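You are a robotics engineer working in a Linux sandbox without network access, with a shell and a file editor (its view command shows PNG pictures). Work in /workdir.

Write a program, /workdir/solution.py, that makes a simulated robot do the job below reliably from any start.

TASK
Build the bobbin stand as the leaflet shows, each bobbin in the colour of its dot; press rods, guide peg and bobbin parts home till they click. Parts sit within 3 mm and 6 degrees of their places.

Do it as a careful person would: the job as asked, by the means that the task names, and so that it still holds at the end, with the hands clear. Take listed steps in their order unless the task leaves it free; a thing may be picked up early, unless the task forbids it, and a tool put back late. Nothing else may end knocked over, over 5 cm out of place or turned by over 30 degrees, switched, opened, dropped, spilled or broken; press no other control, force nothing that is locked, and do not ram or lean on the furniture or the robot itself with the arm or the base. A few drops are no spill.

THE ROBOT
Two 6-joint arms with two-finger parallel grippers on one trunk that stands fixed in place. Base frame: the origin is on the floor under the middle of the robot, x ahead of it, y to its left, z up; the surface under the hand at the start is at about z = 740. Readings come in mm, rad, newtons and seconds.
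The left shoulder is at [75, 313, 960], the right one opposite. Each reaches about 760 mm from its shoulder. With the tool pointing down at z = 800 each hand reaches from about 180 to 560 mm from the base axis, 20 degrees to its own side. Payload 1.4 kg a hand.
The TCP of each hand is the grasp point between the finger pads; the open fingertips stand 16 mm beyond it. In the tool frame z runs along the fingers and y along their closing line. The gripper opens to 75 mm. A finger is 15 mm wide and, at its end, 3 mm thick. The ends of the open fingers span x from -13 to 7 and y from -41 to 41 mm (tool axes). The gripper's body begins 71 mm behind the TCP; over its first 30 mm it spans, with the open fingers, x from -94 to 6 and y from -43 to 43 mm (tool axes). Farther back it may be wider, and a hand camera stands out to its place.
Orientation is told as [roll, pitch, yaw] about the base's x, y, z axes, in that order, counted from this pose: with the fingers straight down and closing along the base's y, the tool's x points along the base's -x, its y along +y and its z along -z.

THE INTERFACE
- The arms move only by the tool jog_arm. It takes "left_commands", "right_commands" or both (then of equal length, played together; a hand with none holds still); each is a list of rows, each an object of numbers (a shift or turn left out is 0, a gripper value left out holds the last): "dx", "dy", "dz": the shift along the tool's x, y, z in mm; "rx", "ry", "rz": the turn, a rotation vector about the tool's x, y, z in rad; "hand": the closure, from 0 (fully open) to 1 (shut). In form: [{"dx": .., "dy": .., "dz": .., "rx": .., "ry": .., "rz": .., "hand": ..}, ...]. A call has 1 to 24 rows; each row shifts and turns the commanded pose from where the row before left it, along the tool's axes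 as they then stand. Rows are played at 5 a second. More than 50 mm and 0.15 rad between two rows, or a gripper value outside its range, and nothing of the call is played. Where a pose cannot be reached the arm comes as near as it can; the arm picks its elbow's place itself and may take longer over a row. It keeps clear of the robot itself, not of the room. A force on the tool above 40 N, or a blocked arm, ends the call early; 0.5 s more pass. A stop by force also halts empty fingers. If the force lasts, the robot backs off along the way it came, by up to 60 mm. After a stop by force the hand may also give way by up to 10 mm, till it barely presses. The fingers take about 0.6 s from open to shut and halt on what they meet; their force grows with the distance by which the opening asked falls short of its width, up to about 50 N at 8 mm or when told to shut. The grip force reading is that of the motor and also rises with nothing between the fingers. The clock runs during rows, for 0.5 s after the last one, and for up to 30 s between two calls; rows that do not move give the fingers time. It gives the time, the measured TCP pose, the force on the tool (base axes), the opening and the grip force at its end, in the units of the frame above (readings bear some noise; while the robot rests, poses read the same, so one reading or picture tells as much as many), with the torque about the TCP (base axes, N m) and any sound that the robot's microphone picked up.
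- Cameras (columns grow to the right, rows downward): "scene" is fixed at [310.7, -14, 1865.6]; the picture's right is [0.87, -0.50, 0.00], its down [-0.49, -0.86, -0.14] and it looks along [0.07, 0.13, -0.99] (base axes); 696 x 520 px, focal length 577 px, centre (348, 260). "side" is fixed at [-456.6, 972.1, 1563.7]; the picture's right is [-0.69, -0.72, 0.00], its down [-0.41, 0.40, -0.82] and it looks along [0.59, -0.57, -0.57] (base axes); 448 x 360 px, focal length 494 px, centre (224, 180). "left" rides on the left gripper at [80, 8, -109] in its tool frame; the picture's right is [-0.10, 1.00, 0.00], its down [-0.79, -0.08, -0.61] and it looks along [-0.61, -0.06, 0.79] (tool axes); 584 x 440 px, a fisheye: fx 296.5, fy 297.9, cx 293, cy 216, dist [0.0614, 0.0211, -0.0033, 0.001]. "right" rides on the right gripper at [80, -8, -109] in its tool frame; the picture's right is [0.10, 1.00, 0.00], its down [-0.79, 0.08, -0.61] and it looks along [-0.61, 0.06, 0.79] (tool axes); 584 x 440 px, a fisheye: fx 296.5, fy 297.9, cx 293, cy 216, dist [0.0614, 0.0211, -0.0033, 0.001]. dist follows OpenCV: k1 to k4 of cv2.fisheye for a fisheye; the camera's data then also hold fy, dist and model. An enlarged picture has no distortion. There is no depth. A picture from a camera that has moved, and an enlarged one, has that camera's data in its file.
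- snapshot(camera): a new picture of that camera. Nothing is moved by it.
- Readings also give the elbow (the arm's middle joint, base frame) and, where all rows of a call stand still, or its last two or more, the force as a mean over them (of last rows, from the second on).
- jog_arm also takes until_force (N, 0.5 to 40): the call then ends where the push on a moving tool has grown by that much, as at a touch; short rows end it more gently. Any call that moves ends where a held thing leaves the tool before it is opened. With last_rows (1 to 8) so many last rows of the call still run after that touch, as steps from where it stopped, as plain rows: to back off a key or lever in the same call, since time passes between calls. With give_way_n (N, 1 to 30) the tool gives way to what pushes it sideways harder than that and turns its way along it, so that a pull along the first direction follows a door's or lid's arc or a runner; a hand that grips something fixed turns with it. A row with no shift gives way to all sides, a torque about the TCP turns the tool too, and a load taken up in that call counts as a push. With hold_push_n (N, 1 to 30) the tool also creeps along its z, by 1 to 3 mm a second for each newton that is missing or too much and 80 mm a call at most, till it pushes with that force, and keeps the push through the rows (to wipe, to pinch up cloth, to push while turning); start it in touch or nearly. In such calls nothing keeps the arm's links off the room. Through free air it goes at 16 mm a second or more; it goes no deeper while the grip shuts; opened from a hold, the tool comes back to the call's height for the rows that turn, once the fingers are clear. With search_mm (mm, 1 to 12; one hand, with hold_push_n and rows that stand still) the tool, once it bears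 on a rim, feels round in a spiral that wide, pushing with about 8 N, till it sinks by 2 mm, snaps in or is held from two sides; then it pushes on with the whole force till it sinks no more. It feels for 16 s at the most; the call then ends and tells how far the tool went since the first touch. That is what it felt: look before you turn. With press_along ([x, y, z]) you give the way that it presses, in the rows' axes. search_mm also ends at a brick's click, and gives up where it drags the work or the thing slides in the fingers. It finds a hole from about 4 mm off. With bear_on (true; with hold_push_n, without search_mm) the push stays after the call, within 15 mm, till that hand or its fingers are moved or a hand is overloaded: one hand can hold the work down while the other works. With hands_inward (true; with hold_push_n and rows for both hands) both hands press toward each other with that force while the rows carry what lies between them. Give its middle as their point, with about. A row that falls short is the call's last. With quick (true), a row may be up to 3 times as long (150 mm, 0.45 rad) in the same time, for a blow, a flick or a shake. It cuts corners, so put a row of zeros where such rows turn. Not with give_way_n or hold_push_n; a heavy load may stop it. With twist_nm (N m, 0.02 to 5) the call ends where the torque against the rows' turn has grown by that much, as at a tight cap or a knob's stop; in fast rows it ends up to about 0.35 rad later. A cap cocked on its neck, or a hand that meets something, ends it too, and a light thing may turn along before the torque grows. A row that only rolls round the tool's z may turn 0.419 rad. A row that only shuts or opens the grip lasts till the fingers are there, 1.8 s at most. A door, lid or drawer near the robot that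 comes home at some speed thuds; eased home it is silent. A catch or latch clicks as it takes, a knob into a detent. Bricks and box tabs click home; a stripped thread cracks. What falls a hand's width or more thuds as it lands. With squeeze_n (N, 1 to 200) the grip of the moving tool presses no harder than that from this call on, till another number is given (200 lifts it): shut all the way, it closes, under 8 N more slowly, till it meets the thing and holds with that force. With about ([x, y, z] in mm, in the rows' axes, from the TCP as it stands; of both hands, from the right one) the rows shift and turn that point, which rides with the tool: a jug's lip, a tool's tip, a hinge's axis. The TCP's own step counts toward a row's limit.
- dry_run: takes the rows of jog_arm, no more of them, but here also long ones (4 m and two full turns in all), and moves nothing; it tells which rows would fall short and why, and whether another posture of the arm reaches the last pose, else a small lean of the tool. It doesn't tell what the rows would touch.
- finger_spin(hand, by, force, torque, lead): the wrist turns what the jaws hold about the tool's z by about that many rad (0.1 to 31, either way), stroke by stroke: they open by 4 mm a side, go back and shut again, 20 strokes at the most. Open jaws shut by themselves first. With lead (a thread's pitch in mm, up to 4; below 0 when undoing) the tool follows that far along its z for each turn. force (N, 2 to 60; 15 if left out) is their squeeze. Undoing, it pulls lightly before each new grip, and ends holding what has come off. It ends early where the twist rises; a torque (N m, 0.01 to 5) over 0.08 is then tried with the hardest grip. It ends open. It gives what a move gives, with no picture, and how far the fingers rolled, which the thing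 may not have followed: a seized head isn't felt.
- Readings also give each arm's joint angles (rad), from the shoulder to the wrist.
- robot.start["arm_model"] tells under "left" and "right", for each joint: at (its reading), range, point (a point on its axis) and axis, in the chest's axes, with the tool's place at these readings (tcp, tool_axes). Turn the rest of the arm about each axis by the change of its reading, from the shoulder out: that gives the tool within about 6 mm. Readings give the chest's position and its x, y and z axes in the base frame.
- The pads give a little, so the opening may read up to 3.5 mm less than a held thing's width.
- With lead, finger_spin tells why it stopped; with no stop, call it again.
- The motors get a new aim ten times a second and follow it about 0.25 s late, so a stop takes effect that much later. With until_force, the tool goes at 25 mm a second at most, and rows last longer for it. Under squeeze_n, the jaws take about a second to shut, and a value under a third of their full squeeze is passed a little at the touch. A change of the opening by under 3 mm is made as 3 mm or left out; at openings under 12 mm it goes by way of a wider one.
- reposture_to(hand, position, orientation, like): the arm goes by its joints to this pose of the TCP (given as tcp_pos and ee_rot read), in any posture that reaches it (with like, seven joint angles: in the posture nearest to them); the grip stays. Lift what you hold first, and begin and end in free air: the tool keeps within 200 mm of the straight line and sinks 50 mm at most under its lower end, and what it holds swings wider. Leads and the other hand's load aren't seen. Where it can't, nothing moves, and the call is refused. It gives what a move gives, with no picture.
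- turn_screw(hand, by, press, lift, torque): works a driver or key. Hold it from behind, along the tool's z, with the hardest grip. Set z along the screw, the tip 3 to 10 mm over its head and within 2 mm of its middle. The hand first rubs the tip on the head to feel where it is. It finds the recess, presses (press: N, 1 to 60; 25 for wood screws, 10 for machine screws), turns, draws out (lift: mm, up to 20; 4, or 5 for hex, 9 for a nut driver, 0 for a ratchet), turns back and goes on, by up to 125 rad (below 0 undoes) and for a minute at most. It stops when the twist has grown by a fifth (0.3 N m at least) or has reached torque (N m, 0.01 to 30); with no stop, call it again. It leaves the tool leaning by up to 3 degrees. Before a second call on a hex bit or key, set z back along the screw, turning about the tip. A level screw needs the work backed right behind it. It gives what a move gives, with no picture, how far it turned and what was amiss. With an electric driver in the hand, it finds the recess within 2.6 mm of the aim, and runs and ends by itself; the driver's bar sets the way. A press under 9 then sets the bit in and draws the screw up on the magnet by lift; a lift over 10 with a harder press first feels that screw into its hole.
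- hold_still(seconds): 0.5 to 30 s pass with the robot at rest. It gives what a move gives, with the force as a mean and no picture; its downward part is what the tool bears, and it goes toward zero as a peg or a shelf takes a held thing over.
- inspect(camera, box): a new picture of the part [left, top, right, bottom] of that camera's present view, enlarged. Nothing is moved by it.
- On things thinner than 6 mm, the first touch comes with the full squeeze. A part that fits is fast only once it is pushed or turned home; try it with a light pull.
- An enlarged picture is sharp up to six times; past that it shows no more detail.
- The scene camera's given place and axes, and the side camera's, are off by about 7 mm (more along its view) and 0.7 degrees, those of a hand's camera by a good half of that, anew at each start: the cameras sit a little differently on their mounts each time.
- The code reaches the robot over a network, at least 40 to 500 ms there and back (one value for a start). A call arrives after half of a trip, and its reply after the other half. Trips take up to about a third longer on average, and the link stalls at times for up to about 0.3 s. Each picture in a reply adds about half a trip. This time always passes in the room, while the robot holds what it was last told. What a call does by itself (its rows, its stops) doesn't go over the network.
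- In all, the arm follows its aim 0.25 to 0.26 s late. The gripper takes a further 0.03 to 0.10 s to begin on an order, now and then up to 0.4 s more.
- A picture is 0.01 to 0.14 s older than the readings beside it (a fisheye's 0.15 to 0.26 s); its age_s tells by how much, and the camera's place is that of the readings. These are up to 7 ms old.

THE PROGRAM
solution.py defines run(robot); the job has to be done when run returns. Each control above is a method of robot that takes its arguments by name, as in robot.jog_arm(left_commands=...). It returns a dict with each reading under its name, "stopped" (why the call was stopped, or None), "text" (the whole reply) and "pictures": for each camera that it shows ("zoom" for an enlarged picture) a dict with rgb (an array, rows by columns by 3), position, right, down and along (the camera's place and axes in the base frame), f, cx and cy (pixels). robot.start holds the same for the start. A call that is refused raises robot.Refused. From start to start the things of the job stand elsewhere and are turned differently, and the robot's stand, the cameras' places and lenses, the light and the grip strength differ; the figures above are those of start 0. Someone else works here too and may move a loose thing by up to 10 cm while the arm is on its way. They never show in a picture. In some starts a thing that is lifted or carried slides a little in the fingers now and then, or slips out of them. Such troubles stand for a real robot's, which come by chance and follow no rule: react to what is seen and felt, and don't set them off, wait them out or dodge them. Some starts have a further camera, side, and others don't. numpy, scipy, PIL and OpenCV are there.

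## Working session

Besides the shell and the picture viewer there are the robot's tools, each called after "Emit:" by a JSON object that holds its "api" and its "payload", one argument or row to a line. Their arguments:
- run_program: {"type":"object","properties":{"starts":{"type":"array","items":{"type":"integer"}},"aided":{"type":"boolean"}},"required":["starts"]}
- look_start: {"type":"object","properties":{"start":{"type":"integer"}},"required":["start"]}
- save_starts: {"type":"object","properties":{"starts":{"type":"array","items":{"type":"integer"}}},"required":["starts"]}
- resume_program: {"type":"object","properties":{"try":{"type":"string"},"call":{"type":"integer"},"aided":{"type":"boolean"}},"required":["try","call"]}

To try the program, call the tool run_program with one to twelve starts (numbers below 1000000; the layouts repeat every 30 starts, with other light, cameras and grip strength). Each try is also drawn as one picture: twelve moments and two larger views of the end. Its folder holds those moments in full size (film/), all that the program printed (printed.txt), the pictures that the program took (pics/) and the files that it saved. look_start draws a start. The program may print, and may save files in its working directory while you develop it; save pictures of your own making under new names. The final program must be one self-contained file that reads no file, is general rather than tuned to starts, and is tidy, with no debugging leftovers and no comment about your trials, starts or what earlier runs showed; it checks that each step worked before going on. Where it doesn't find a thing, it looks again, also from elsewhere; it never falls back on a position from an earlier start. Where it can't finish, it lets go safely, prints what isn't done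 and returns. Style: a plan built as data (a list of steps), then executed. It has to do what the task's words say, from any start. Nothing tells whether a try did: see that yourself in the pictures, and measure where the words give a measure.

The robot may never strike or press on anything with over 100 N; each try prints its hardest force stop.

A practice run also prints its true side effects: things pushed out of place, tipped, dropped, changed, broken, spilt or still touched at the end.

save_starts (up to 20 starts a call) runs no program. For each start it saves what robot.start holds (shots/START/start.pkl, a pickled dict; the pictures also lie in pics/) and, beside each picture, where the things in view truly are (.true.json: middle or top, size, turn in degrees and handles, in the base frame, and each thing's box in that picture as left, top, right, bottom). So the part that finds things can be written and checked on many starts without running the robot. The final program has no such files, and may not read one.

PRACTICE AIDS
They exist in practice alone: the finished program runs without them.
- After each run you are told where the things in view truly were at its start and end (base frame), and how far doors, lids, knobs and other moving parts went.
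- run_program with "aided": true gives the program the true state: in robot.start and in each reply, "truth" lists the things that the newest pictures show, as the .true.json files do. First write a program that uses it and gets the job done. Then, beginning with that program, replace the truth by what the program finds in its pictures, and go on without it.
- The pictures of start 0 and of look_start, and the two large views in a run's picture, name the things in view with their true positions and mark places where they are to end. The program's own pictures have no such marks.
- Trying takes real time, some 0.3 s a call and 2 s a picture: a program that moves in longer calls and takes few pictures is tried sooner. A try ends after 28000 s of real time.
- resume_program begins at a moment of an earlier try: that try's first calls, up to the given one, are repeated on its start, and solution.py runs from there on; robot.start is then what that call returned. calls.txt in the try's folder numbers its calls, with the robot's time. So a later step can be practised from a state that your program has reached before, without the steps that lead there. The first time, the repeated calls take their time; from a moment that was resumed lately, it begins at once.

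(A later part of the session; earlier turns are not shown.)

```bash
cd /workdir && cat src/h_*.py src/i_*.py
```

```text
# ------------------------------------------------------- grasps and stances

ROD_TOP = 130.0
BACK_OFF, HOVER = 50.0, 30.0
Grasp = namedtuple("Grasp", "pose width merit")
Stance = namedtuple("Stance", "score tool opening")
Move = namedtuple("Move", "score arm grasp pick place target")


class Kind:
    """A sort of part: its shape, how it may be held, and the turns that leave it unchanged."""

    def __init__(self, name, shape, grasps, spins=36, two_ended=False):
        self.name, self.shape = name, shape
        self.height = shape.corners[:, 2].max()
        self.middle = UP * self.height / 2
        self.grasps = [g for g in grasps if PALM.gap(apply(g.pose, shape.skin), 9) > 5]
        turns = [flat(0, 0, 0, a) for a in np.arange(spins) * 2 * np.pi / spins]
        flipped = [pose(rot(EX * np.pi), 2 * self.middle) @ T for T in turns if two_ended]
        self.turns = np.array(turns + flipped)


def grasp(tilt, contact, at, width, merit):
    """The upright part's point at is held at the pads' point contact, the tool leaning by tilt degrees."""
    upright = pose(tool_pose((0, 0, 0), 0, np.radians(tilt))[:3, :3].T, contact)
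    return Grasp(upright @ shift(*-np.asarray(at, float)), width, merit)


def tip_drop(tilt, contact):
    """How far the fingertips reach below the contact point of a tool that leans by tilt degrees."""
    down = np.sin(np.radians(tilt)) * EX + np.cos(np.radians(tilt)) * UP
    return ((FINGER.corners - contact) @ down).max()


def boss_grasps(width):
    """Grasps of the boss on top of a disc, with the fingertips just above the disc."""
    contacts = [(tilt, np.array([3.5 if tilt > 25 else 1.0, 0, 13])) for tilt in (-35, -25, -15, 0, 15, 25, 35, 42, 49, 55, 62)]
    return [grasp(tilt, c, UP * (19 + tip_drop(tilt, c)), width, -(tilt / 70) ** 2) for tilt, c in contacts]


TILTS = (-60, -50, -40, -25, -10, 10, 25, 35, 45, 55, 62, 70)
ROD_KIND = Kind("rod", ROD, [grasp(t, (0, 0, 4), UP * h, 8, -h / 150 - ((t - 35) / 60) ** 2)
                             for t in TILTS for h in (60, 80, 105, 130)], two_ended=True)
CORE_KIND = Kind("core", CORE, [grasp(t, (0, 0, 6), UP * h, 33, -((t - 20) / 90) ** 2 - h / 100)
                                for t in TILTS for h in (35, 48)], two_ended=True)
PEG_KIND = Kind("peg", PEG, [grasp(t, c, UP * (h + tip_drop(t, c)), 18, merit) for t in TILTS
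                             for c in (np.array([-4.0, 0, 8]) if t > 0 else np.array([1.0, 0, 11]),)
                             for h, merit in ((15, 0), (43, -1))])
WHORL_KIND = Kind("whorl", WHORL, boss_grasps(15.6))
END_KIND = Kind("end", END, boss_grasps(24.4))
RAIL_KIND = Kind("rail", RAIL, [grasp(t, (1, 0, 8), (x, 0, 3 + tip_drop(t, (1, 0, 8))), 22, -(x / 70) ** 2 - (t / 70) ** 2)
                                for t in (-35, -20, 0, 15, 30, 45, 55) for x in range(-88, 89, 22)], spins=2)


def stance(arm, clutter, kind, at, hold, rise, beat=-np.inf):
    """The best way for an arm to hold a part that stands at the pose at and has to rise by rise."""
    tools = at @ kind.turns @ inv(hold.pose)
    tools = tools[np.abs(tools[:, 2, 1]) < 0.27]
    lifts = np.linspace(0, rise, int(rise / 25) + 2)
    paths = np.stack([shift(0, 0, up) @ tools for up in lifts] + [tools @ shift(0, 0, -BACK_OFF * k) for k in (0.5, 1)], 1)
    postures = arm.model.rough(paths, arm.q)
    room = leeway(postures).min(1)
    wring = np.nan_to_num((postures[:, 0, 4] - np.pi / 2) ** 2 + 0.3 * postures[:, 0, 5] ** 2)
    hopes = 6 * np.minimum(room - 0.35, 0) - 0.3 * wring - 8 * tools[:, 2, 1] ** 2
    best = None
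    for i in np.argsort(-hopes):
        for spare, cost in ((24, 0), (9, 0.7)):
            if room[i] < 0.06 or hopes[i] - cost <= (best.score if best else beat):
                break
            slack = 6.0
            for k, T in enumerate(paths[i]):
                if slack > 0:
                    width = hold.width + (0 if 0 < k < len(lifts) else spare)
                    slack = clutter.slack(arm.side, T, width, enough=slack)
            score = hopes[i] - cost - (1 - slack / 6) ** 2
            if slack > 0 and score > (best.score if best else beat):
                best = Stance(score, tools[i], hold.width + spare)
    return best


class Planner:
    """Finds how a part gets from where it lies to its seat, by way of resting places if need be."""

    def __init__(self, arms, clutter, kind):
        self.arms, self.clutter, self.kind = arms, clutter, kind
        self.holds = [(arm, hold) for hold in kind.grasps for arm in arms]

    def stances(self, at, rise, among):
        lowest = apply(at, self.kind.shape.corners)[:, 2].min()
        self.clutter.floor = TABLE if lowest < TRAY - 3 else TRAY
        found = {i: stance(self.holds[i][0], self.clutter, self.kind, at, self.holds[i][1], rise) for i in among}
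        return {i: s for i, s in found.items() if s}

    def move(self, picks, places, target):
        moves = [Move(self.holds[i][1].merit + picks[i].score + places[i].score, *self.holds[i], picks[i], places[i], target)
                 for i in picks.keys() & places.keys()]
        return max(moves, key=lambda m: m.score, default=None)

    def first_move(self, at, seat, rise, rests):
        """The first move on the best way to the seat, or None."""
        every = range(len(self.holds))
        picks, places = self.stances(at, 45, every), self.stances(seat, rise, every)
        best = self.move(picks, places, seat)
        for rest in rests:
            if best and best.score > -4.5:
                break
            there = self.stances(rest, 45, picks.keys() | places.keys())
            first, second = self.move(picks, there, rest), self.move(there, places, seat)
            if first and second and (not best or min(first.score, second.score) - 2 > best.score):
                best = first._replace(score=min(first.score, second.score) - 2)
        return best


def viewpoints(arm, target, distances, elevations, count=4000):
    """Tool poses within easy reach whose camera looks past the fingers at the target."""
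    low, high = np.transpose([distances, np.radians(elevations), (-np.pi, np.pi), (0.08, 0.36), (-0.35, 0.35)])
    distance, elevation, azimuth, above, aside = np.random.default_rng(0).uniform(low, high, (count, 5)).T
    sight = np.c_[np.cos(elevation) * np.cos(azimuth), np.cos(elevation) * np.sin(azimuth), -np.sin(elevation)]
    angles = np.c_[azimuth + aside, elevation + above - np.pi / 2]
    tools = np.tile(np.eye(4), (count, 1, 1))
    tools[:, :3, :3] = Rotation.from_euler("ZY", angles).as_matrix() @ FINGERS_DOWN
    tools[:, :3, 3] = target - sight * distance[:, None] - tools[:, :3, :3] @ arm.model.mount[:3, 3]
    return tools[leeway(arm.model.rough(tools, arm.q)) > 0.2]


def in_sight(arm, T, points, bodies=()):
    """Which of the points the hand's camera sees with the tool at T."""
    camera = T @ arm.model.mount
    seen = arm.lens.shows(arm.lens.project(points, camera), 15)
    for body in (Body(gripper_shape(round(arm.width)), T), *bodies):
        if seen.any():
            seen &= ~body.hides(camera[:3, 3], points, 1.0)
    return seen


# ----------------------------------------------------------------- the bench

PLANK_FEATURES = np.array([*ROD_HOLES, *DOTS, PEG_HOLE, *(PLANK.corners[PLANK.corners[:, 2] == 0])])
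ON_TABLE = spread((6, 6, 0.1), (0.02, 0.02, 3))


class Part(Body):
    def __init__(self, kind, colour, at):
        super().__init__(kind.shape, at, pivot=kind.middle)
        self.kind, self.colour, self.seated, self.views = kind, colour, False, []

    @property
    def middle(self):
        return apply(self.pose, self.kind.middle)


def around(point, reach):
    return np.array([point[:2] - reach, point[:2] + reach])


def still(bodies):
    """Copies of bodies that only hide things."""
    return [Body(b.shape, b.pose) for b in bodies]


class Bench:
    """What is known of the table, and the moves and looks that keep it known."""

    def __init__(self, rig):
        self.rig, self.arms = rig, rig.arms
        self.plank, self.fixtures, self.parts = None, {"stand": Body(STAND, np.eye(4))}, []
        left, right = (arm.tool[1, 3] for arm in self.arms)
        self.walls, self.floor = [min(-440, right - 70), max(600, left + 70)], 905.0
        self.scene = View(rig.robot.start["pictures"]["scene"])
        self.scene.mat = mat_tone(self.scene)

    def standing(self, *without):
        """All things on the table but the given ones and those in a hand."""
        without = [*without, *(arm.held for arm in self.arms)]
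        return [b for b in (self.plank, *self.fixtures.values(), *self.parts) if b not in without]

    def covers(self, *without):
        return [arm.body() for arm in self.arms] + still(self.standing(*without))

    def clutter(self, *without, beside=None):
        points = [apply(b.pose, b.shape.skin) for b in self.standing(*without)]
        if beside:
            points.append(arm_points(beside.side, beside.q, beside.tool, beside.width))
            if beside.load:
                points.append(apply(beside.tool @ beside.load.pose, beside.load.shape.skin))
        return Clutter(np.vstack(points), self.walls, self.floor)

    def way_to(self, arm, T, margin):
        ends = joints(arm.side, np.array([arm.tool, T]))
        return self.clutter(beside=arm.other).route(arm.side, *ends, arm.width, arm.load, margin)

    def make_room(self, arm, *tools):
        """Parks the other arm if it is near one of the tool's poses."""
        other = self.clutter(*self.standing(), beside=arm.other)
        other.walls, other.floor = (-np.inf, np.inf), 0
        alone = Clutter(np.zeros((0, 3)), other.walls, 0)
        if any(other.slack(arm.side, T, 75, arm.load, 14) < alone.slack(arm.side, T, 75, arm.load, 14) for T in tools):
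            self.park(arm.other)

    def travel(self, arm, T, make_way=True):
        """Takes the tool through free air to the pose T."""
        if make_way:
            self.make_room(arm, T)
        for margin in (20, 10):
            path = self.way_to(arm, T, margin)
            if path:
                return check(arm.follow(path))
            if make_way:
                self.park(arm.other)
        raise Trouble(f"no free way for the {arm.name} arm")

    def park(self, arm):
        T = tool_pose((310, 310 * arm.side, 1010), 0, 0.45)
        if norm(arm.tool[:3, 3] - T[:3, 3]) > 25:
            self.travel(arm, T, make_way=False)

    def scene_view(self):
        view = View(self.rig.picture("scene"), self.scene.camera)
        view.mat = self.scene.mat
        return view

    def spot_plank(self, view, region, latitude=ON_TABLE):
        """The plank as a view shows it somewhere in the region, or None."""
        hands = [arm.body() for arm in self.arms]
        score, x, y, yaw = Survey([view], hands).search(PLANK_TEMPLATE, degrees(0, 360, 4), region, 1)[0]
        plank = Body(PLANK, flat(x, y, PLANK_TOP, yaw), latitude)
        align([view], [plank, *hands, *still(self.parts)], reaches=(14, 5, 3, 2), search=True)
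        trace("plank", score, plank.match, plank.seen)  #dev
        return plank if score > 0.45 and plank.match > 0.5 else None

    def find_plank(self):
        for arm in (None, *self.arms):
            if arm:
                self.park(arm)
            plank = self.spot_plank(self.scene_view(), [(180, -280), (700, 380)])
            if plank and (plank.seen > 110 or arm is self.arms[-1]):
                self.plank = Body(PLANK, plank.pose)
                return
        raise Trouble("the plank is not to be seen")

    def find_leaflet(self):
        region = [(self.plank.pose[0, 3] + 140, -250), (900, 400)]
        score, x, y, yaw = Survey([self.scene_view()]).search(LEAFLET_TEMPLATE, degrees(-24, 25, 3), region, 1)[0]
        if score < 0.5:
            x, y, yaw = self.plank.pose[0, 3] + 170, self.plank.pose[1, 3], 0
        self.fixtures["leaflet"] = Body(LEAFLET, flat(x - 5, y, TABLE, yaw))

    def fit_mount(self, arm):
        """Finds how the camera sits on the hand from the fingers' edges in its picture."""
        view = arm.look()
        fingers = Body(finger_outline(arm.width), arm.tool, spread(3, 0.5))
        align([view], [fingers], reaches=(20, 6, 3, 2), search=True)
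        trace("mount", arm.name, fingers.match, deg(untwist(inv(arm.tool) @ fingers.pose)))  #dev
        if fingers.match > 0.5:
            arm.model.mount = inv(fingers.pose) @ view.camera

    def calibrate(self, arm, count):
        """Looks at the plank from unlike postures until the arm's model rests on count looks."""
        features = apply(self.plank.pose, PLANK_FEATURES)
        tools = viewpoints(arm, self.plank.pose[:3, 3], (240, 400), (25, 88))
        postures = joints(arm.side, tools) * (1.5, 1.5, 1.5, 1, 1, 0.7)
        tried = [joints(arm.side, arm.tool)]
        novelty = np.nan_to_num(-np.abs(tools[:, 2, 3] - 1000) / 100)
        clutter = self.clutter(beside=arm.other)
        for _ in range(len(tools)):
            if len(arm.model.looks) >= count:
                return
            i = novelty.argmax()
            novelty[i] = -np.inf
            if in_sight(arm, tools[i], features).sum() < 9 or clutter.slack(arm.side, tools[i], 75, enough=25) < 25:
                continue
            self.travel(arm, tools[i])
            view = arm.look()
            seen = self.spot_plank(view, around(self.plank.pose[:3, 3], 70), spread(8, 3))
            if seen:
                arm.model.learn(arm.q, arm.way, view.camera, seen)
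                misfit = arm.model.solve(self.plank.pose)
                trace("calibrate", arm.name, deg(untwist(inv(self.plank.pose) @ seen.pose)), misfit)  #dev
                arm.update()
            distance = np.nan_to_num(norm(postures - postures[i], axis=1))
            novelty = np.minimum(novelty, distance) if len(tried) > 1 else np.where(np.isinf(novelty), novelty, distance)
            tried.append(postures[i])
            if len(tried) > len(arm.model.looks) + 5:
                break
        raise Trouble(f"the {arm.name} hand cannot make out the plank")

    def watch(self, arm, points, avoid):
        """Puts the hand where it sees the points from beside the other hand, which will pass the poses avoid."""
        holder, middle = arm.other, points.mean(0)
        tools = np.r_[[arm.tool], viewpoints(arm, middle, (170, 420), (10, 55), 12000)]
        sight = middle - (tools @ arm.model.mount)[:, :3, 3]
        hopes = 2 * np.abs(unit(sight[:, :2]) @ unit(holder.tool[:2, 1])) - norm(sight, axis=1) / 300 - np.abs(unit(sight)[:, 2])
        hopes[0] += 0.4
        clutter = self.clutter(beside=holder)
        clutter.points = np.vstack([clutter.points, *(arm_points(holder.side, joints(holder.side, T), T, 60) for T in avoid)])
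        covers, features = self.covers(), apply(self.plank.pose, PLANK_FEATURES)
        covers.pop(self.arms.index(arm))
        good = []
        for i in np.argsort(-np.nan_to_num(hopes, nan=-9)):
            if len(good) >= 12:
                break
            if clutter.slack(arm.side, tools[i], arm.width, enough=20) >= 20:
                hidden = 1 - in_sight(arm, tools[i], points, covers).mean()
                good.append((hopes[i] - 3 * hidden - 0.1 * max(8 - in_sight(arm, tools[i], features).sum(), 0), i))
        for hope, i in sorted(good, reverse=True)[:4]:
            trace("watch", hope, i, tools[i][:3, 3])  #dev
            path = i and self.way_to(arm, tools[i], 14)
            if path:
                check(arm.follow(path))
            if path or i == 0:
                return

    def sharpen(self, arm, part, mm=2.5, turn=4):
        """Corrects the pose of a part from where the hand now is; tells whether the part is there."""
        view = arm.look(apply(part.pose, part.shape.corners))
        older = [([v], spread(0.8, 0.2)) for v in part.views[-2:]]
        part.spread = spread(mm, turn)
        before = part.pose  #dev
        align([view, *part.views[-2:]], [part, *self.covers(part)], older, reaches=(24, 8, 3, 2), search=True)
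        trace("sharpen", part.kind.name, part.match, part.seen, deg(untwist(inv(before) @ part.pose)))  #dev
        show("sharpen", [view], [part, *self.covers(part)])  #dev
        part.views.append(view)
        return part.match > 0.5
```

```bash
cd /workdir && cat src/j_*.py; for f in dev/trace.py dev/xt.py dev/x1.py dev/x4.py dev/x5.py dev/lib.py dev/truth.py dev/t18.py tr.sh build.py; do echo "#### $f"; cat $f; done
```

```text
# ------------------------------------------------------------------- the job

Step = namedtuple("Step", "kind colour seat gates force")
PLAN = [Step(PEG_KIND, None, PEG_HOLE - 12 * UP, [0], 33)]
PLAN += [Step(ROD_KIND, None, hole - 18 * UP, [0], 33) for hole in ROD_HOLES]
PLAN += [Step(kind, colour, hole + height * UP, gates, 33)
         for kind, height, gates in ((WHORL_KIND, 0, [ROD_TOP]), (CORE_KIND, 18, [ROD_TOP, 28]), (END_KIND, 78, [ROD_TOP, 88]))
         for colour, hole in zip(COLOURS, ROD_HOLES)]
PLAN += [Step(RAIL_KIND, None, ROD_HOLES[1] + 118 * UP, [ROD_TOP], 11)]
FIXED = spread(0.01, 0.001)


class Hands:
    """Takes, carries and seats one part at a time."""

    def __init__(self, bench):
        self.bench = bench

    def take(self, part, move):
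        arm, bench = move.arm, self.bench
        part.pose, hold = move.pick.tool @ move.grasp.pose, inv(move.grasp.pose)
        arm.open(move.pick.opening)
        bench.make_room(arm, move.pick.tool, shift(0, 0, 45) @ move.pick.tool)
        bench.travel(arm, move.pick.tool @ shift(0, 0, -BACK_OFF))
        for back in (BACK_OFF, 20):
            arm.settle(part.pose @ hold @ shift(0, 0, -back), 2.0)
            if not bench.sharpen(arm, part):
                raise Trouble(f"the {part.kind.name} is not where it was")
        arm.settle(part.pose @ hold @ shift(0, 0, -7), 1.5)
        arm.settle(part.pose @ hold, 1.0, tries=4)
        reply = arm.open(0)
        trace("grip", arm.width, reply[arm.name + "_finger_force"], arm.force)  #dev
        arm.held, arm.load = part, Load(part.shape, inv(arm.tool) @ part.pose)
        start = arm.tool
        for up in (12, 28, 45):
            check(arm.straight(shift(0, 0, up) @ start, 6))
            trace("lift", arm.width, arm.force)  #dev
        self.feel(arm)

    def feel(self, arm):
        """Finds how the held part sits in the fingers."""
        part = arm.held
        part.pose, part.pivot = arm.tool @ arm.load.pose, inv(arm.load.pose)[:3, 3]
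        part.spread = spread((2, 1, 2), (2, 4, 2), arm.tool[:3, :3])
        view = arm.look(apply(part.pose, part.shape.corners))
        align([view], [part, arm.body()], reaches=(24, 8, 3, 2), search=True)
        trace("feel", part.match, part.seen, deg(untwist(inv(arm.tool) @ part.pose @ inv(arm.load.pose))))  #dev
        show("feel", [view], [part, arm.body()])  #dev
        arm.load = Load(part.shape, inv(arm.tool) @ part.pose)

    def measure(self, arm, focus):
        """Aligns both hands' cameras with the stand and the held part with both; gives the tool's true pose."""
        bench, part = self.bench, arm.held
        groups = [[a.look(), a.look(focus)] for a in (arm, arm.other)]
        base = [Body(b.shape, b.pose, FIXED) for b in (bench.plank, *(p for p in bench.parts if p.seated))]
        hands = [arm.body(), arm.other.body()]
        part.pose, part.spread = arm.tool @ arm.load.pose, None
        for group in groups:
            align(group[:1], [*base, part, *hands], [(group, spread(2, 0.5))], reaches=(8, 3))
        hands[0].pose = groups[0][0].camera @ inv(arm.model.mount)
        part.pose, part.spread = hands[0].pose @ arm.load.pose, spread(1.5, 2)
        views = groups[0] + groups[1]
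        align(views, [*base, part, *hands], [(group, spread(0.7, 0.15)) for group in groups], reaches=(16, 6, 3, 2), search=True)
        tool = groups[0][0].camera @ inv(arm.model.mount)
        trace("measure", part.match, part.seen, base[0].match, "hand", deg(untwist(inv(tool) @ part.pose @ inv(arm.load.pose))),  #dev
              "tool", deg(untwist(inv(arm.tool) @ tool)))  #dev
        show("measure", views, [*base, part, *hands])  #dev
        arm.load = Load(part.shape, inv(tool) @ part.pose)
        return arm.tool @ inv(tool)

    def put(self, step, move):
        arm, bench = move.arm, self.bench
        part, seat = arm.held, bench.plank.pose @ shift(*step.seat)
        heights = [gate - step.seat[2] for gate in step.gates]
        planned = move.place.tool @ move.grasp.pose
        tools = [shift(0, 0, up) @ planned @ inv(arm.load.pose) for up in np.linspace(heights[0] + HOVER, 0, 4)]
        tools.append(tools[-1] @ shift(0, 0, -BACK_OFF))
        bench.make_room(arm, *tools)
        bench.travel(arm, tools[0])
        mouth = seat[:3, 3] + heights[0] * UP
        sides = np.array([12 * s * arm.tool[:3, 0] * (1, 1, 0) for s in (-1, 1)])
        bench.watch(arm.other, (mouth + np.outer([2, 12, HOVER - 2], UP) + sides[:, None]).reshape(-1, 3), tools[1:])
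        guide = Guide(self, arm, step, planned)
        for height in heights:
            guide.thread(height)
        guide.press()
        self.release(arm, move.place.opening)
        part.seated, part.pose = True, guide.goal(0)

    def release(self, arm, opening):
        arm.open(opening)
        arm.held = arm.load = None
        check(arm.straight(arm.tool @ shift(0, 0, -BACK_OFF), 10))


class Guide:
    """Leads a held part down onto its seat. Heights count from the seat."""

    def __init__(self, hands, arm, step, planned):
        self.hands, self.arm, self.part, self.step, self.planned = hands, arm, arm.held, step, planned
        self.flipped = planned[2, 2] < 0
        self.foot = UP * self.part.kind.height * self.flipped
        self.seat = apply(planned, self.foot)
        self.bias = np.eye(4)

    def goal(self, height):
        turn = self.planned[:3, :3]
        if len(self.part.kind.turns) > 4:
            turn = swing(self.part.pose[:3, 2], self.planned[:3, 2]) @ self.part.pose[:3, :3]
        return pose(turn, self.seat + height * UP - turn @ self.foot)

    def tool(self, height):
        return self.bias @ self.goal(height) @ inv(self.arm.load.pose)

    def offset(self):
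        """Where the part's foot is from the seat, by the arm's readings."""
        return apply(inv(self.bias) @ self.arm.tool @ self.arm.load.pose, self.foot) - self.seat

    def look(self, height):
        corners = apply(inv(self.bias) @ self.arm.tool @ self.arm.load.pose, self.part.shape.corners)
        self.bias = self.hands.measure(self.arm, np.r_[corners, [self.seat + (height - 20) * UP]])
        trace("  offset", self.offset(), np.degrees(self.part.pose[:2, 2]))  #dev

    def thread(self, height):
        """Brings the foot past a rim at this height."""
        arm = self.arm
        for attempt in range(5):
            if self.offset()[2] > height + 12:
                if self.offset()[2] < height + HOVER + 10:
                    self.look(height)
                check(arm.straight(self.tool(height + 6), 12, until_force=12))
            self.look(height)
            arm.settle(self.tool(height + 2.5), 1.0, apply(arm.load.pose, self.foot))
            for depth in (1, 3, 5):
                check(arm.straight(self.tool(height - depth), 1.5))
                trace("  enter", depth, self.offset(), arm.force)  #dev
            if self.offset()[2] < height - 2.5:
                return
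            check(arm.straight(self.tool(height + 5), 4))
        raise Trouble(f"the {self.part.kind.name} does not go in")

    def press(self):
        arm, rig = self.arm, self.arm.rig
        clicks = rig.clicks
        if self.offset()[2] > 20:
            check(arm.straight(self.tool(12), 8, until_force=12))
            self.look(0)
        check(arm.straight(self.tool(0), 3, rest=2))
        point = apply(arm.load.pose, self.foot)
        for force in (3, 6, 10, 14, 18, 22, 26, 30):
            trace("  press", self.offset(), arm.force, rig.reply[arm.name + "_wrist_torque"], rig.clicks - clicks)  #dev
            if rig.clicks > clicks or force > self.step.force:
                break
            check(arm.push(self.tool(max(self.offset()[2] - 1, 0)), point, force))
        self.look(0)
        arm.push(self.tool(0), point, 0)
        trace("  eased", self.offset(), arm.force)  #dev
#### dev/trace.py
import pickle, time
np.set_printoptions(precision=2, suppress=True, linewidth=170)
def deg(v): return np.r_[v[:3],np.degrees(v[3:])]
def trace(*a):
    with open('trace.txt','a') as f: print(*[round(x,2) if isinstance(x,float) else x for x in a],file=f)
def draw(v,bodies,k=1,col=None,box=None):
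    im=cv2.resize(np.clip(v.rgb[...,::-1],0,255).astype(np.uint8),None,fx=k,fy=k,interpolation=cv2.INTER_CUBIC)
    for i,b in enumerate(bodies):
        if b.spread is None or not (b.shape.rings or b.shape.lines or b.shape.flanks): continue
        P,u,n,g=visible_edges(v,b,bodies)
        for p in u: cv2.circle(im,tuple(int(x*16) for x in (p+.5)*k-.5),12,col or [(0,255,0),(255,255,0),(0,255,255),(0,0,255)][i%4],-1,cv2.LINE_AA,4)
    return im
SHOT=[0]
def show(tag,views,bodies):
    SHOT[0]+=1; trace('   pic',SHOT[0]); ims=[draw(v,bodies) for v in views]; H=max(i.shape[0] for i in ims)
    cv2.imwrite(f'v{SHOT[0]:03d}_{tag.replace(" ","_")}.jpg',np.hstack([np.pad(i,((0,H-i.shape[0]),(0,0),(0,0))) for i in ims]),[1,88])
def true_pose(t):
    n=t['name']; c=np.array(t['centre']); y=np.radians(t['yaw'])
    if 'plank' in n: return flat(*c[:2],770,y)
    if 'tray' in n: return flat(*c[:2],740,y)
    return flat(*c,y)@pose(rot(-EX*np.radians(t['tilt'])))@shift(0,0,-t['size'][2]/2)
def true_kind(n):
    return None if 'tray' in n or 'plank' in n else next(k for k in (ROD_KIND,CORE_KIND,PEG_KIND,WHORL_KIND,END_KIND,RAIL_KIND) if n.endswith(k.name))
LOG=[]
#### dev/xt.py
def dump(b,name):
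    D=dict(arms=[(a.model.mount,a.model.errors,a.model.looks,a.way,a.lens.mat,a.load and a.load.pose,a.held and b.parts.index(a.held)) for a in b.arms],plank=b.plank.pose,fix={k:f.pose for k,f in b.fixtures.items()},walls=b.walls,floor=b.floor,
           parts=[(p.kind.name,p.colour,p.pose,p.seated) for p in b.parts],calls=CALLS[0])
    pickle.dump(D,open(name+'.pkl','wb')); print('DUMP',name,'call',CALLS[0])
CALLS=[0]
class Counted:
    def __init__(s,r,start=None): s.r=r; s.Refused=r.Refused; s.start=dict(r.start); s.truth={}
    def __getattr__(s,k):
        def f(**a):
            CALLS[0]+=1; x=getattr(s.r,k)(**a)
            for t in (x.get('truth') or []): s.truth[t['name']+(str(round(t['centre'][0]/9))+str(round(t['centre'][1]/9)) if 'rod' in t['name'] else '')]=t
            return x
        return f
KINDS_={k.name:k for k in (ROD_KIND,CORE_KIND,PEG_KIND,WHORL_KIND,END_KIND,RAIL_KIND)}
def restore(robot,f,st):
    D=pickle.load(open(f,'rb')); R=Counted(robot); S0=pickle.load(open(f'/workdir/shots/{st}/start.pkl','rb')); now=R.start; R.start=S0
    rig=Rig(R); b=Bench(rig); CALLS[0]=D.get('calls',0); b.plank=Body(PLANK,D['plank']); b.walls,b.floor=D['walls'],D['floor']
    for k,T in D['fix'].items(): b.fixtures[k]=Body({'stand':STAND,'leaflet':LEAFLET,'left':DISC_TRAY,'right':CORE_TRAY}[k],T)
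    for k,c,T,s in D.get('parts',[]): p=Part(KINDS_[k],c,T); p.seated=s; b.parts.append(p)
    rig.note(now)
    for a,x in zip(b.arms,D['arms']):
        a.model.mount,a.model.errors,a.model.looks,a.way,a.lens.mat=x[:5]; a.update(); a.forget_aim()
        if len(x)>5 and x[5] is not None: a.held=b.parts[x[6]]; a.load=Load(a.held.shape,x[5])
    return b
def from_truth(b,st):
    import sys,os; sys.path.insert(0,'/workdir/dev'); from truth import things
    d=os.getcwd(); os.chdir('/workdir'); T=things(st); os.chdir(d)
    if st==0: T.append(dict(name='bobbin core tray',centre=[328,-178,755],yaw=-93))
    X=b.plank.pose@inv(true_pose([t for t in T if 'plank' in t['name']][0])); b.X=X
    for t in T:
        k=true_kind(t['name'])
        if k: b.parts.append(Part(k,t['name'].split()[0],X@true_pose(t)))
        elif 'tray' in t['name']: n='right' if 'core' in t['name'] else 'left'; b.fixtures[n]=Body(CORE_TRAY if n=='right' else DISC_TRAY,X@true_pose(t))
    b.floor=TRAY; b.walls=[b.fixtures['right'].pose[1,3]-245,b.fixtures['left'].pose[1,3]+290]
def said(r,n=''): print('   >',r['stopped'],'|',[ (k,v) for k,v in r.items() if not k.startswith(('left_','right_','chest','left j','right j')) and k not in('text','stopped','pictures','truth')],r.get(n+'_ft_force'),r.get(n+'_mean force'),r.get(n+'_grip_width'))
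def truth_of(b,name,cam='scene'):
    r=b.rig.robot.snapshot(camera=cam); T=r['truth']; T=T['things'] if isinstance(T,dict) else T
    P=[t for t in T if 'plank' in t['name']]
    for t in T:
        if name in t['name'] and P and norm(np.subtract(t['centre'],P[0]['centre'])[:2])<150: print('   truth',t['name'],apply(inv(true_pose(P[0])),t['centre']).round(1),'tilt',t['tilt'],'plank',P[0]['centre'],P[0]['yaw'])
#### dev/x1.py
def dump(b,name):
    D=dict(arms=[(a.model.mount,a.model.errors,a.model.looks,a.way,a.lens.mat) for a in b.arms],plank=b.plank.pose,fix={k:f.pose for k,f in b.fixtures.items()},walls=b.walls,floor=b.floor)
    pickle.dump(D,open(name+'.pkl','wb'))
def run(robot):
    rig=Rig(robot); b=Bench(rig); t=time.process_time()
    b.find_plank(); b.find_leaflet(); print(b.plank.pose[:3,3],np.degrees(heading(b.plank.pose[:3,0])),b.fixtures['leaflet'].pose[:3,3])
    for a in b.arms: b.fit_mount(a)
    for a in b.arms:
        b.park(a.other); b.calibrate(a,8); print(a.model.errors,rig.reply['time'],time.process_time()-t)
    dump(b,'cal'); print(open('/workdir/NOTES.md').read()[:20])
#### dev/x4.py
def do(b,H,i):
    step=PLAN[i]; trace('=== step',i,step.kind.name,step.colour,b.rig.reply['time']); seat=b.plank.pose@shift(*step.seat); t=time.process_time()
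    part=max((p for p in b.parts if p.kind is step.kind and not p.seated and step.colour in(None,p.colour)),key=lambda p:p.pose[1,3])
    m=Planner(b.arms,b.clutter(part),step.kind).first_move(part.pose,seat,step.gates[0]-step.seat[2]+HOVER,[])
    if not m: print(i,'no plan'); return
    tl=lambda T: round(np.degrees(np.arctan2(-T[2,0],-T[2,2])))
    trace('plan',m.arm.name,m.score,tl(m.pick.tool),tl(m.place.tool),m.grasp.pose[:3,3],time.process_time()-t)
    c=b.rig.clicks; H.take(part,m); H.put(step,m); print(i,step.kind.name,m.arm.name,tl(m.pick.tool),tl(m.place.tool),'clicks',b.rig.clicks-c,'t',b.rig.reply['time'],end=' '); dump(b,f's{i}'); pickle.dump(LOG,open('log.pkl','wb'))
#### dev/x5.py
def run(robot):
    b=restore(robot,'/workdir/runs/015_start0/s4.pkl',0); H=Hands(b)
    for i in (7,10): do(b,H,i)
#### dev/lib.py
import glob, pickle, time, sys, json
for f in sorted(glob.glob('/workdir/src/[a-y]_*.py')): exec(compile(open(f).read(),f,'exec'))
np.set_printoptions(precision=2, suppress=True, linewidth=170)
sys.path.insert(0,'/workdir/dev')
from sheet import sheet
def readT(r,n): return pose(Rotation.from_euler('xyz',r[n+'_ee_rot']).as_matrix()@FINGERS_DOWN,r[n+'_tcp_pos'])
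def nominal(s):
    R=np.c_[[-0.0975*s,0.995,0],[-0.7866,-0.0771*s,-0.6127],[-0.6097,-0.0597*s,0.7904]]; return pose(orthogonal(R),[80,7.8*s,-109.3])
def draw(v,bodies,k=1,col=None,box=None):
    im=cv2.resize(np.clip(v.rgb[...,::-1],0,255).astype(np.uint8),None,fx=k,fy=k,interpolation=cv2.INTER_CUBIC)
    for i,b in enumerate(bodies):
        if not (b.shape.rings or b.shape.lines or b.shape.flanks): continue
        P,u,n,g=visible_edges(v,b,bodies)
        for p in u: cv2.circle(im,tuple(int(x*16) for x in (p+.5)*k-.5),10,col or [(0,255,0),(255,255,0),(0,255,255),(0,0,255)][i%4],-1,cv2.LINE_AA,4)
    return im
def deg(v): return np.r_[v[:3],np.degrees(v[3:])]
def model(st,n):
    s,mt,e=pickle.load(open('/workdir/dev/models.pkl','rb'))[st,n]; m=ArmModel(s,mt); m.errors=e; return m
def toolOf(m,r,n): return m.tool(joints(m.side,readT(r,n)))
def fit_params(make,p,sig,groups,reaches=(6,4,3,2,2,2)):
    """groups: list of (pose, spread, [(view,arg,occluders)]) ; make(p,arg)->Shape. returns p, poses"""
    p=np.array(p,float); p0=p.copy(); sig=np.ones(len(p))*sig; Ts=[g[0].copy() for g in groups]; n=len(p)+6*len(groups); tot=np.zeros(n)
    W=np.zeros((n,n)); W[:len(p),:len(p)]=np.diag(1/sig**2)
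    for i,g in enumerate(groups): W[len(p)+6*i:len(p)+6*i+6,len(p)+6*i:len(p)+6*i+6]=np.linalg.inv(g[1])
    for reach in reaches:
        JJ=[];SS=[]
        for i,g in enumerate(groups):
            T=Ts[i]
            for v,arg,occ in g[2]:
                eye=apply(inv(T),v.camera[:3,3]); step=np.clip(5*norm(eye)/v.focal[0],.5,6); S=make(p,arg); P,D=S.edges(eye,step)
                dP=[]
                for e in np.eye(len(p)):
                    for h in (1e-4,-1e-4):
                        P2=make(p+h*e,arg).edges(eye,step)[0]
                        if len(P2)==len(P): break
                    dP.append((P2-P)/h@T[:3,:3].T if len(P2)==len(P) else 0*P)
                ok=~S.hides(eye,P,-.15); P=apply(T,P); D=D@T[:3,:3].T; u=v.project(P); ok&=v.shows(u)&(norm(np.cross(D,unit(P-v.camera[:3,3])),axis=1)>.15)
                for o in occ: ok&=~o.hides(v.camera[:3,3],P,.3)
                if not ok.any(): continue
                P,D,u=P[ok],D[ok],u[ok]; sl=np.stack([v.project(P+.01*e)-u for e in np.eye(3)],-1)/.01
                nn=unit(np.einsum('nij,nj->ni',sl,D))[:,::-1]*[1,-1]; G=np.einsum('ni,nij->nj',nn,sl)
                J=np.zeros((len(P),n)); J[:,:len(p)]=np.array([(d[ok]*G).sum(1) for d in dP]).T; J[:,len(p)+6*i:len(p)+6*i+6]=np.c_[G,np.cross(P-T[:3,3],G)]
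                JJ.append(J); SS.append(v.contrast(u,nn,reach))
        J=np.vstack(JJ); pl,wt=edge_peaks(np.vstack(SS)); x=np.zeros(n); I=np.arange(len(J))
        for wd in np.geomspace(reach/1.5,max(reach/8,.4),8):
            like=wt/(1+((pl-(J@x)[:,None])/wd)**2)**2; k=like.argmax(1); w=.3*like[I,k]/wd**2; H=J.T@(J*w[:,None])+W; x=np.linalg.solve(H,J.T@(w*pl[I,k])-W@tot)
        tot+=x; p+=x[:len(p)]
        for i in range(len(Ts)): c=Ts[i][:3,3].copy(); Ts[i]=shift(*c)@twist(x[len(p)+6*i:][:6])@shift(*-c)@Ts[i]
    print('match',((np.abs(pl[I,k]-J@x)<1)&(wt[I,k]>.3)).mean().round(2),'p',p,'\n   sd',np.sqrt(np.diag(np.linalg.inv(H)))[:len(p)])
    return p,Ts
#### dev/truth.py
import json, pickle, numpy as np
def things(s):
    import glob
    T={}
    for f in glob.glob(f'shots/{s}/pics/000_*.true.json'):
        for t in json.load(open(f))['things']: T[(t['name'],tuple(t['centre']))]=t
    return list(T.values())
if __name__=='__main__':
  for s in range(20):
    T=things(s); P=[t for t in T if 'plank' in t['name']][0]; a=np.radians(P['yaw']); R=np.array([[np.cos(a),-np.sin(a)],[np.sin(a),np.cos(a)]])
    H=np.array([[-88,16],[0,16],[88,16],[44,-40]])@R.T+P['centre'][:2]
    d=lambda p,s: np.linalg.norm(np.atleast_2d(p)[:,:2]-[60,300*s],axis=1).astype(int).tolist()
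    g=lambda n: np.array([t['centre'] for t in T if n in t['name']])
    print(s,'holes R',d(H,-1),'L',d(H,1),'| R: rod',d(g('rod'),-1),'peg',d(g('peg'),-1),'core',d([t['centre'] for t in T if t['name'].endswith('core')],-1),'rail',d(g('rail'),-1),'| L: whorl',d(g('whorl'),1),'end',d([t['centre'] for t in T if t['name'].endswith('end')],1))
#### dev/t18.py
exec(open('dev/lib.py').read())
from truth import things
def TT(c): return {
 'whorl':([(c,762.,ring(24),.7),(c,762.,ring(14),.3),(c,762.,ring(37),-.8),('white',774.,ring(8.5,n=8),-.7)],[0]),
 'end':([(c,762.,ring(24),.6),(c,762.,ring(37),-.8),('white',774.,ring(8.5,n=8),.5)],[0]),
 'core':([(c,763.,np.r_[patch(22,11,5,3),patch(31,6,2,2)],1),(c,763.,border(41,23,6,3),-1)],degrees(0,180,7.5)),
 'core^':([(c,805.,ring(12.5),1),(c,805.,ring(26),-1)],[0])}
O={'peg':([('white',755.,np.r_[patch(4,5,2,2,(-11,0)),patch(3,5,2,2,(23,0)),patch(6,2,3,2,(6,0))],2.2),('white',755.,border(31,15,7,2,(5,0)),-2.2)],degrees(0,360,10)),
 'rail':([('beech',764.,patch(101,7,14,2),1),('beech',764.,patch(95,20,10,2),-.6),('beech',764.,patch(113,5,2,2),-.4)],degrees(0,180,2)),
 'plank':(PLANK_TEMPLATE,degrees(0,360,4)),'end tray':(RIM_TEMPLATE,degrees(-114,-65,1.5)),'core tray':(RACK_TEMPLATE,degrees(-114,-65,1.5)),'leaflet':(LEAFLET_TEMPLATE,degrees(-21,22,3))}
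ims=[]
for s in map(int,sys.argv[1:]):
    S=pickle.load(open(f'shots/{s}/start.pkl','rb')); v=View(S['pictures']['scene']); v.mat=mat_tone(v); sv=Survey([v]); T=things(s); t=time.time(); out=[]
    J=dict(O); [J.update({f'{c} bobbin {k}':x for k,x in TT(c).items()}) for c in COLOURS]
    for n,(tp,yaws) in J.items():
        reg=np.array({'plank':[[250,-150],[620,250]],'end tray':[[250,250],[550,600]],'core tray':[[250,-400],[550,-80]],'leaflet':[[560,-200],[880,350]]}.get(n,FIELD))
        f=sv.search(tp,yaws,reg,2); tr=[x for x in T if n.strip('^') in x['name'] and not(n.endswith('end') and 'tray' in x['name'])]
        e=norm(np.array(f[0][1:3])-tr[0]['centre'][:2]) if tr else -1
        out.append(f"{n[0]+n[-4:]} {f[0][0]:.2f}/{f[1][0]:.2f}"+(f" **{e:.0f}**" if e>25 else ''))
    print(s,round(time.time()-t),' | '.join(out))
    ims.append(np.hstack([(255*np.dstack([sv.map(m,762.) for m in ms]))[150:-150,150:-150][::-1,::-1].astype(np.uint8) for ms in (('purple','teal','orange'),('white','beech','walnut'))]))
sheet(ims,'pics/a.png',2,980)
#### tr.sh
#!/bin/bash
# tr.sh run [from-pattern] : compact trace
sed -n "/${2:-.}/,\$p" /workdir/runs/$1*/trace.txt | grep -v -e '^settle' -e '^lift' | sed 's/ tool.*//; s/  */ /g; s/\[ /[/g' | awk '/^ pic/{printf " #%s",$2;next}{printf "\n%s",$0}' | cut -c1-150; echo
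#### build.py
#!/usr/bin/env python3
"""build.py [final | dev files...]: concatenates src/ into solution.py"""
import glob, sys
text=''.join(open(f).read() for f in sorted(glob.glob('/workdir/src/[a-z]_*.py')))
if sys.argv[1:]==['final']:
    text=''.join(l for l in text.splitlines(True) if not l.rstrip().endswith('#dev'))
else:
    text+='\n'+open('/workdir/dev/trace.py').read()+''.join('\n'+open(f).read() for f in sys.argv[1:])
compile(text,'solution.py','exec'); open('/workdir/solution.py','w').write(text); print(len(text.splitlines()),'lines')
```

```bash
cd /workdir && ./tr.sh 016; ls runs/016_start0 runs/016_start0/film; cat runs/016_start0/printed.txt
```

```text
=== step 7 core orange 315.1
plan right -0.99 -28 62 [30.9 0. 22.43] 2.91
sharpen core 0.64 248 [0.91 -0.71 -1.85 0.53 0.07 -0. ] #1
sharpen core 0.67 492 [0.27 0.74 -0.19 -0.03 0.1 -0. ] #2
grip 31.2 49.7 [0.16 -0.42 0.33]
feel 0.74 184 [0.04 -0.15 0.72 0.01 -0.02 0.09] #3
watch 0.95 0 [308.54 308.48 1010.95]
measure 0.8 347 0.98 hand [0.36 0.05 0.01 -0.03 0.13 -0. ] #4
 offset [-1.18 -1.31 139.13] [0.57 0.44]
measure 0.77 411 0.98 hand [-0.39 -0.02 0.2 0.06 0.11 -0.09] #5
 offset [-1.5 -1.42 115.32] [0.53 0.26]
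 enter 1 [0.55 -0.23 111.49] [-0.7 -0.9 -0.3]
 enter 3 [-0.14 -0.29 110.09] [-0.6 -0.4 0.3]
 enter 5 [-0.32 0.29 107.88] [0.1 0. -0.8]
measure 0.77 372 0.76 hand [0.15 -0.11 -0.46 0.14 -0.18 0.09] #6
 offset [-0.83 -0.48 16.54] [-0.04 0.12]
 enter 1 [-0.49 0.25 10.32] [-0.6 0.1 -0.3]
 enter 3 [-0.77 0.72 8.21] [0. -0.2 0.3]
 enter 5 [-0.76 0.69 6.01] [-0.1 -0.8 0.7]
 press [-0.9 1.03 1.49] [-0.05 -0.42 0.3 ] [0.0, 0.02, -0.01] 0
 press [-1.01 0.42 -0.1 ] [-0.2 -0.59 3.2 ] [0.03, 0.0, -0.01] 0
 press [-2.49 0.15 -1.6 ] [-0.46 -0.19 5.96] [0.01, -0.02, 0.02] 0
 press [-3.89 -0.87 -3.98] [-0.27 -0.25 9.83] [0.02, 0.0, 0.03] 0
 press [-5.13 -2.03 -6.45] [-0.28 0.11 13.55] [0.09, -0.06, -0.04] 0
!! 382.4 snap None
 press [-6.93 -4.76 -11. ] [0.06 0.73 16.4 ] [0.13, 0.04, 0.0] 1
measure 0.5 264 0.4 hand [1.18 0.22 -0.97 -0.23 0.92 0.47] #7
 offset [-7.28 -3.63 -9.79] [1.92 1.14]
 eased [-0.51 1.44 1.9 ] [0.16 -0.27 -0.93]
=== step 10 end orange 393.0
plan left -0.05 15 15 [7.07 0. 35.65] 0.51
sharpen end 0.78 533 [-0.76 -1.91 0.91 -0.21 0.07 -0. ] #8
sharpen end 0.79 1057 [-0.16 -0.58 -0.22 0.03 -0.05 -0. ] #9
grip 21.5 50.0 [-0.57 -0.21 0.59]
feel 0.75 434 [-0.22 0.44 -0.14 0.23 -0.07 -0.13] #10
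watch 0.19 1014 [286.99 116.44 999.66]
measure 0.83 898 0.99 hand [0.02 0. -0.07 -0.11 -0.09 -0.03] #11
 offset [2.5 0.01 83.77] [-0.69 -0.25]
measure 0.83 1005 0.99 hand [0.02 0.01 -0.03 0. -0.03 -0.07] #12
 offset [0.62 -0.28 57.9 ] [-0.28 -0.31]
 enter 1 [-0.02 -0.08 50.91] [-0.1 0.7 1.1]
 enter 3 [-0.19 -0.27 48.34] [-0.5 0.4 -0.2]
 enter 5 [0.31 -0.63 46.94] [-0.2 -0.6 -0.2]
measure 0.81 929 0.93 hand [-0.02 -0.03 0.05 -0.04 0.04 0.13] #13
 offset [0.41 -0.64 46.86] [-0.07 -0.45]
measure 0.8 802 0.93 hand [0.03 0.01 -0.09 -0.03 0.01 0.07] #14
 offset [0.01 -0.45 15.01] [-0.07 -0.15]
 enter 1 [0.26 0.26 9.94] [0.7 0.3 0. ]
 enter 3 [0.29 0.12 7.82] [1.2 -1. 0.2]
 enter 5 [0.13 -0.78 5.55] [-0.7 0.7 0.3]
 press [-0.06 -0.5 0.59] [0.4 -0.05 0.12] [0.02, 0.02, -0.01] 0
 press [-0.59 -0.38 -0.1 ] [0.02 0.29 3.12] [0.03, -0.01, -0.04] 0
 press [-0.93 -0.8 -0.37] [-0.05 -0.04 6.09] [-0.08, -0.01, 0.04] 0
 press [-1.21 -0.76 -0.67] [0.14 0.15 10.39] [-0.07, 0.0, 0.01] 0
 press [-1.59 -0.98 -1.04] [-0.23 0.22 12.97] [-0.05, 0.01, 0.0] 0
 press [-1.83 -0.26 -1.88] [-0.49 0.16 15.91] [-0.05, -0.11, -0.02] 0
 press [-2.31 -0.32 -2.36] [-0.39 -0.06 20.26] [-0.01, -0.13, 0.03] 0
 press [-4.55 0.1 -4.53] [-0.22 -0.36 22.64] [0.02, -0.1, 0.02] 0
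measure 0.81 546 0.12 hand [-0.07 -0.06 0.15 -0.04 0.03 0.03] #15
 offset [-7.14 2.98 -6.52] [1.43 -0.58]
 eased [-0.06 0.49 1.18] [-0.81 0.73 -1.13]

runs/016_start0:
calls.txt
film
film.png
log.pkl
pics
printed.txt
s10.pkl
s7.pkl
solution.py
trace.txt
v001_sharpen.jpg
v002_sharpen.jpg
v003_feel.jpg
v004_measure.jpg
v005_measure.jpg
v006_measure.jpg
v007_measure.jpg
v008_sharpen.jpg
v009_sharpen.jpg
v010_feel.jpg
v011_measure.jpg
v012_measure.jpg
v013_measure.jpg
v014_measure.jpg
v015_measure.jpg

runs/016_start0/film:
00_192s.png
01_213s.png
02_226s.png
03_252s.png
04_265s.png
05_296s.png
06_312s.png
07_348s.png
08_366s.png
09_410s.png
10_434s.png
11_458s.png
7 core right -28 62 clicks 1 t 393.0 DUMP s7 call 302
10 end left 15 15 clicks 0 t 457.8 DUMP s10 call 364
```

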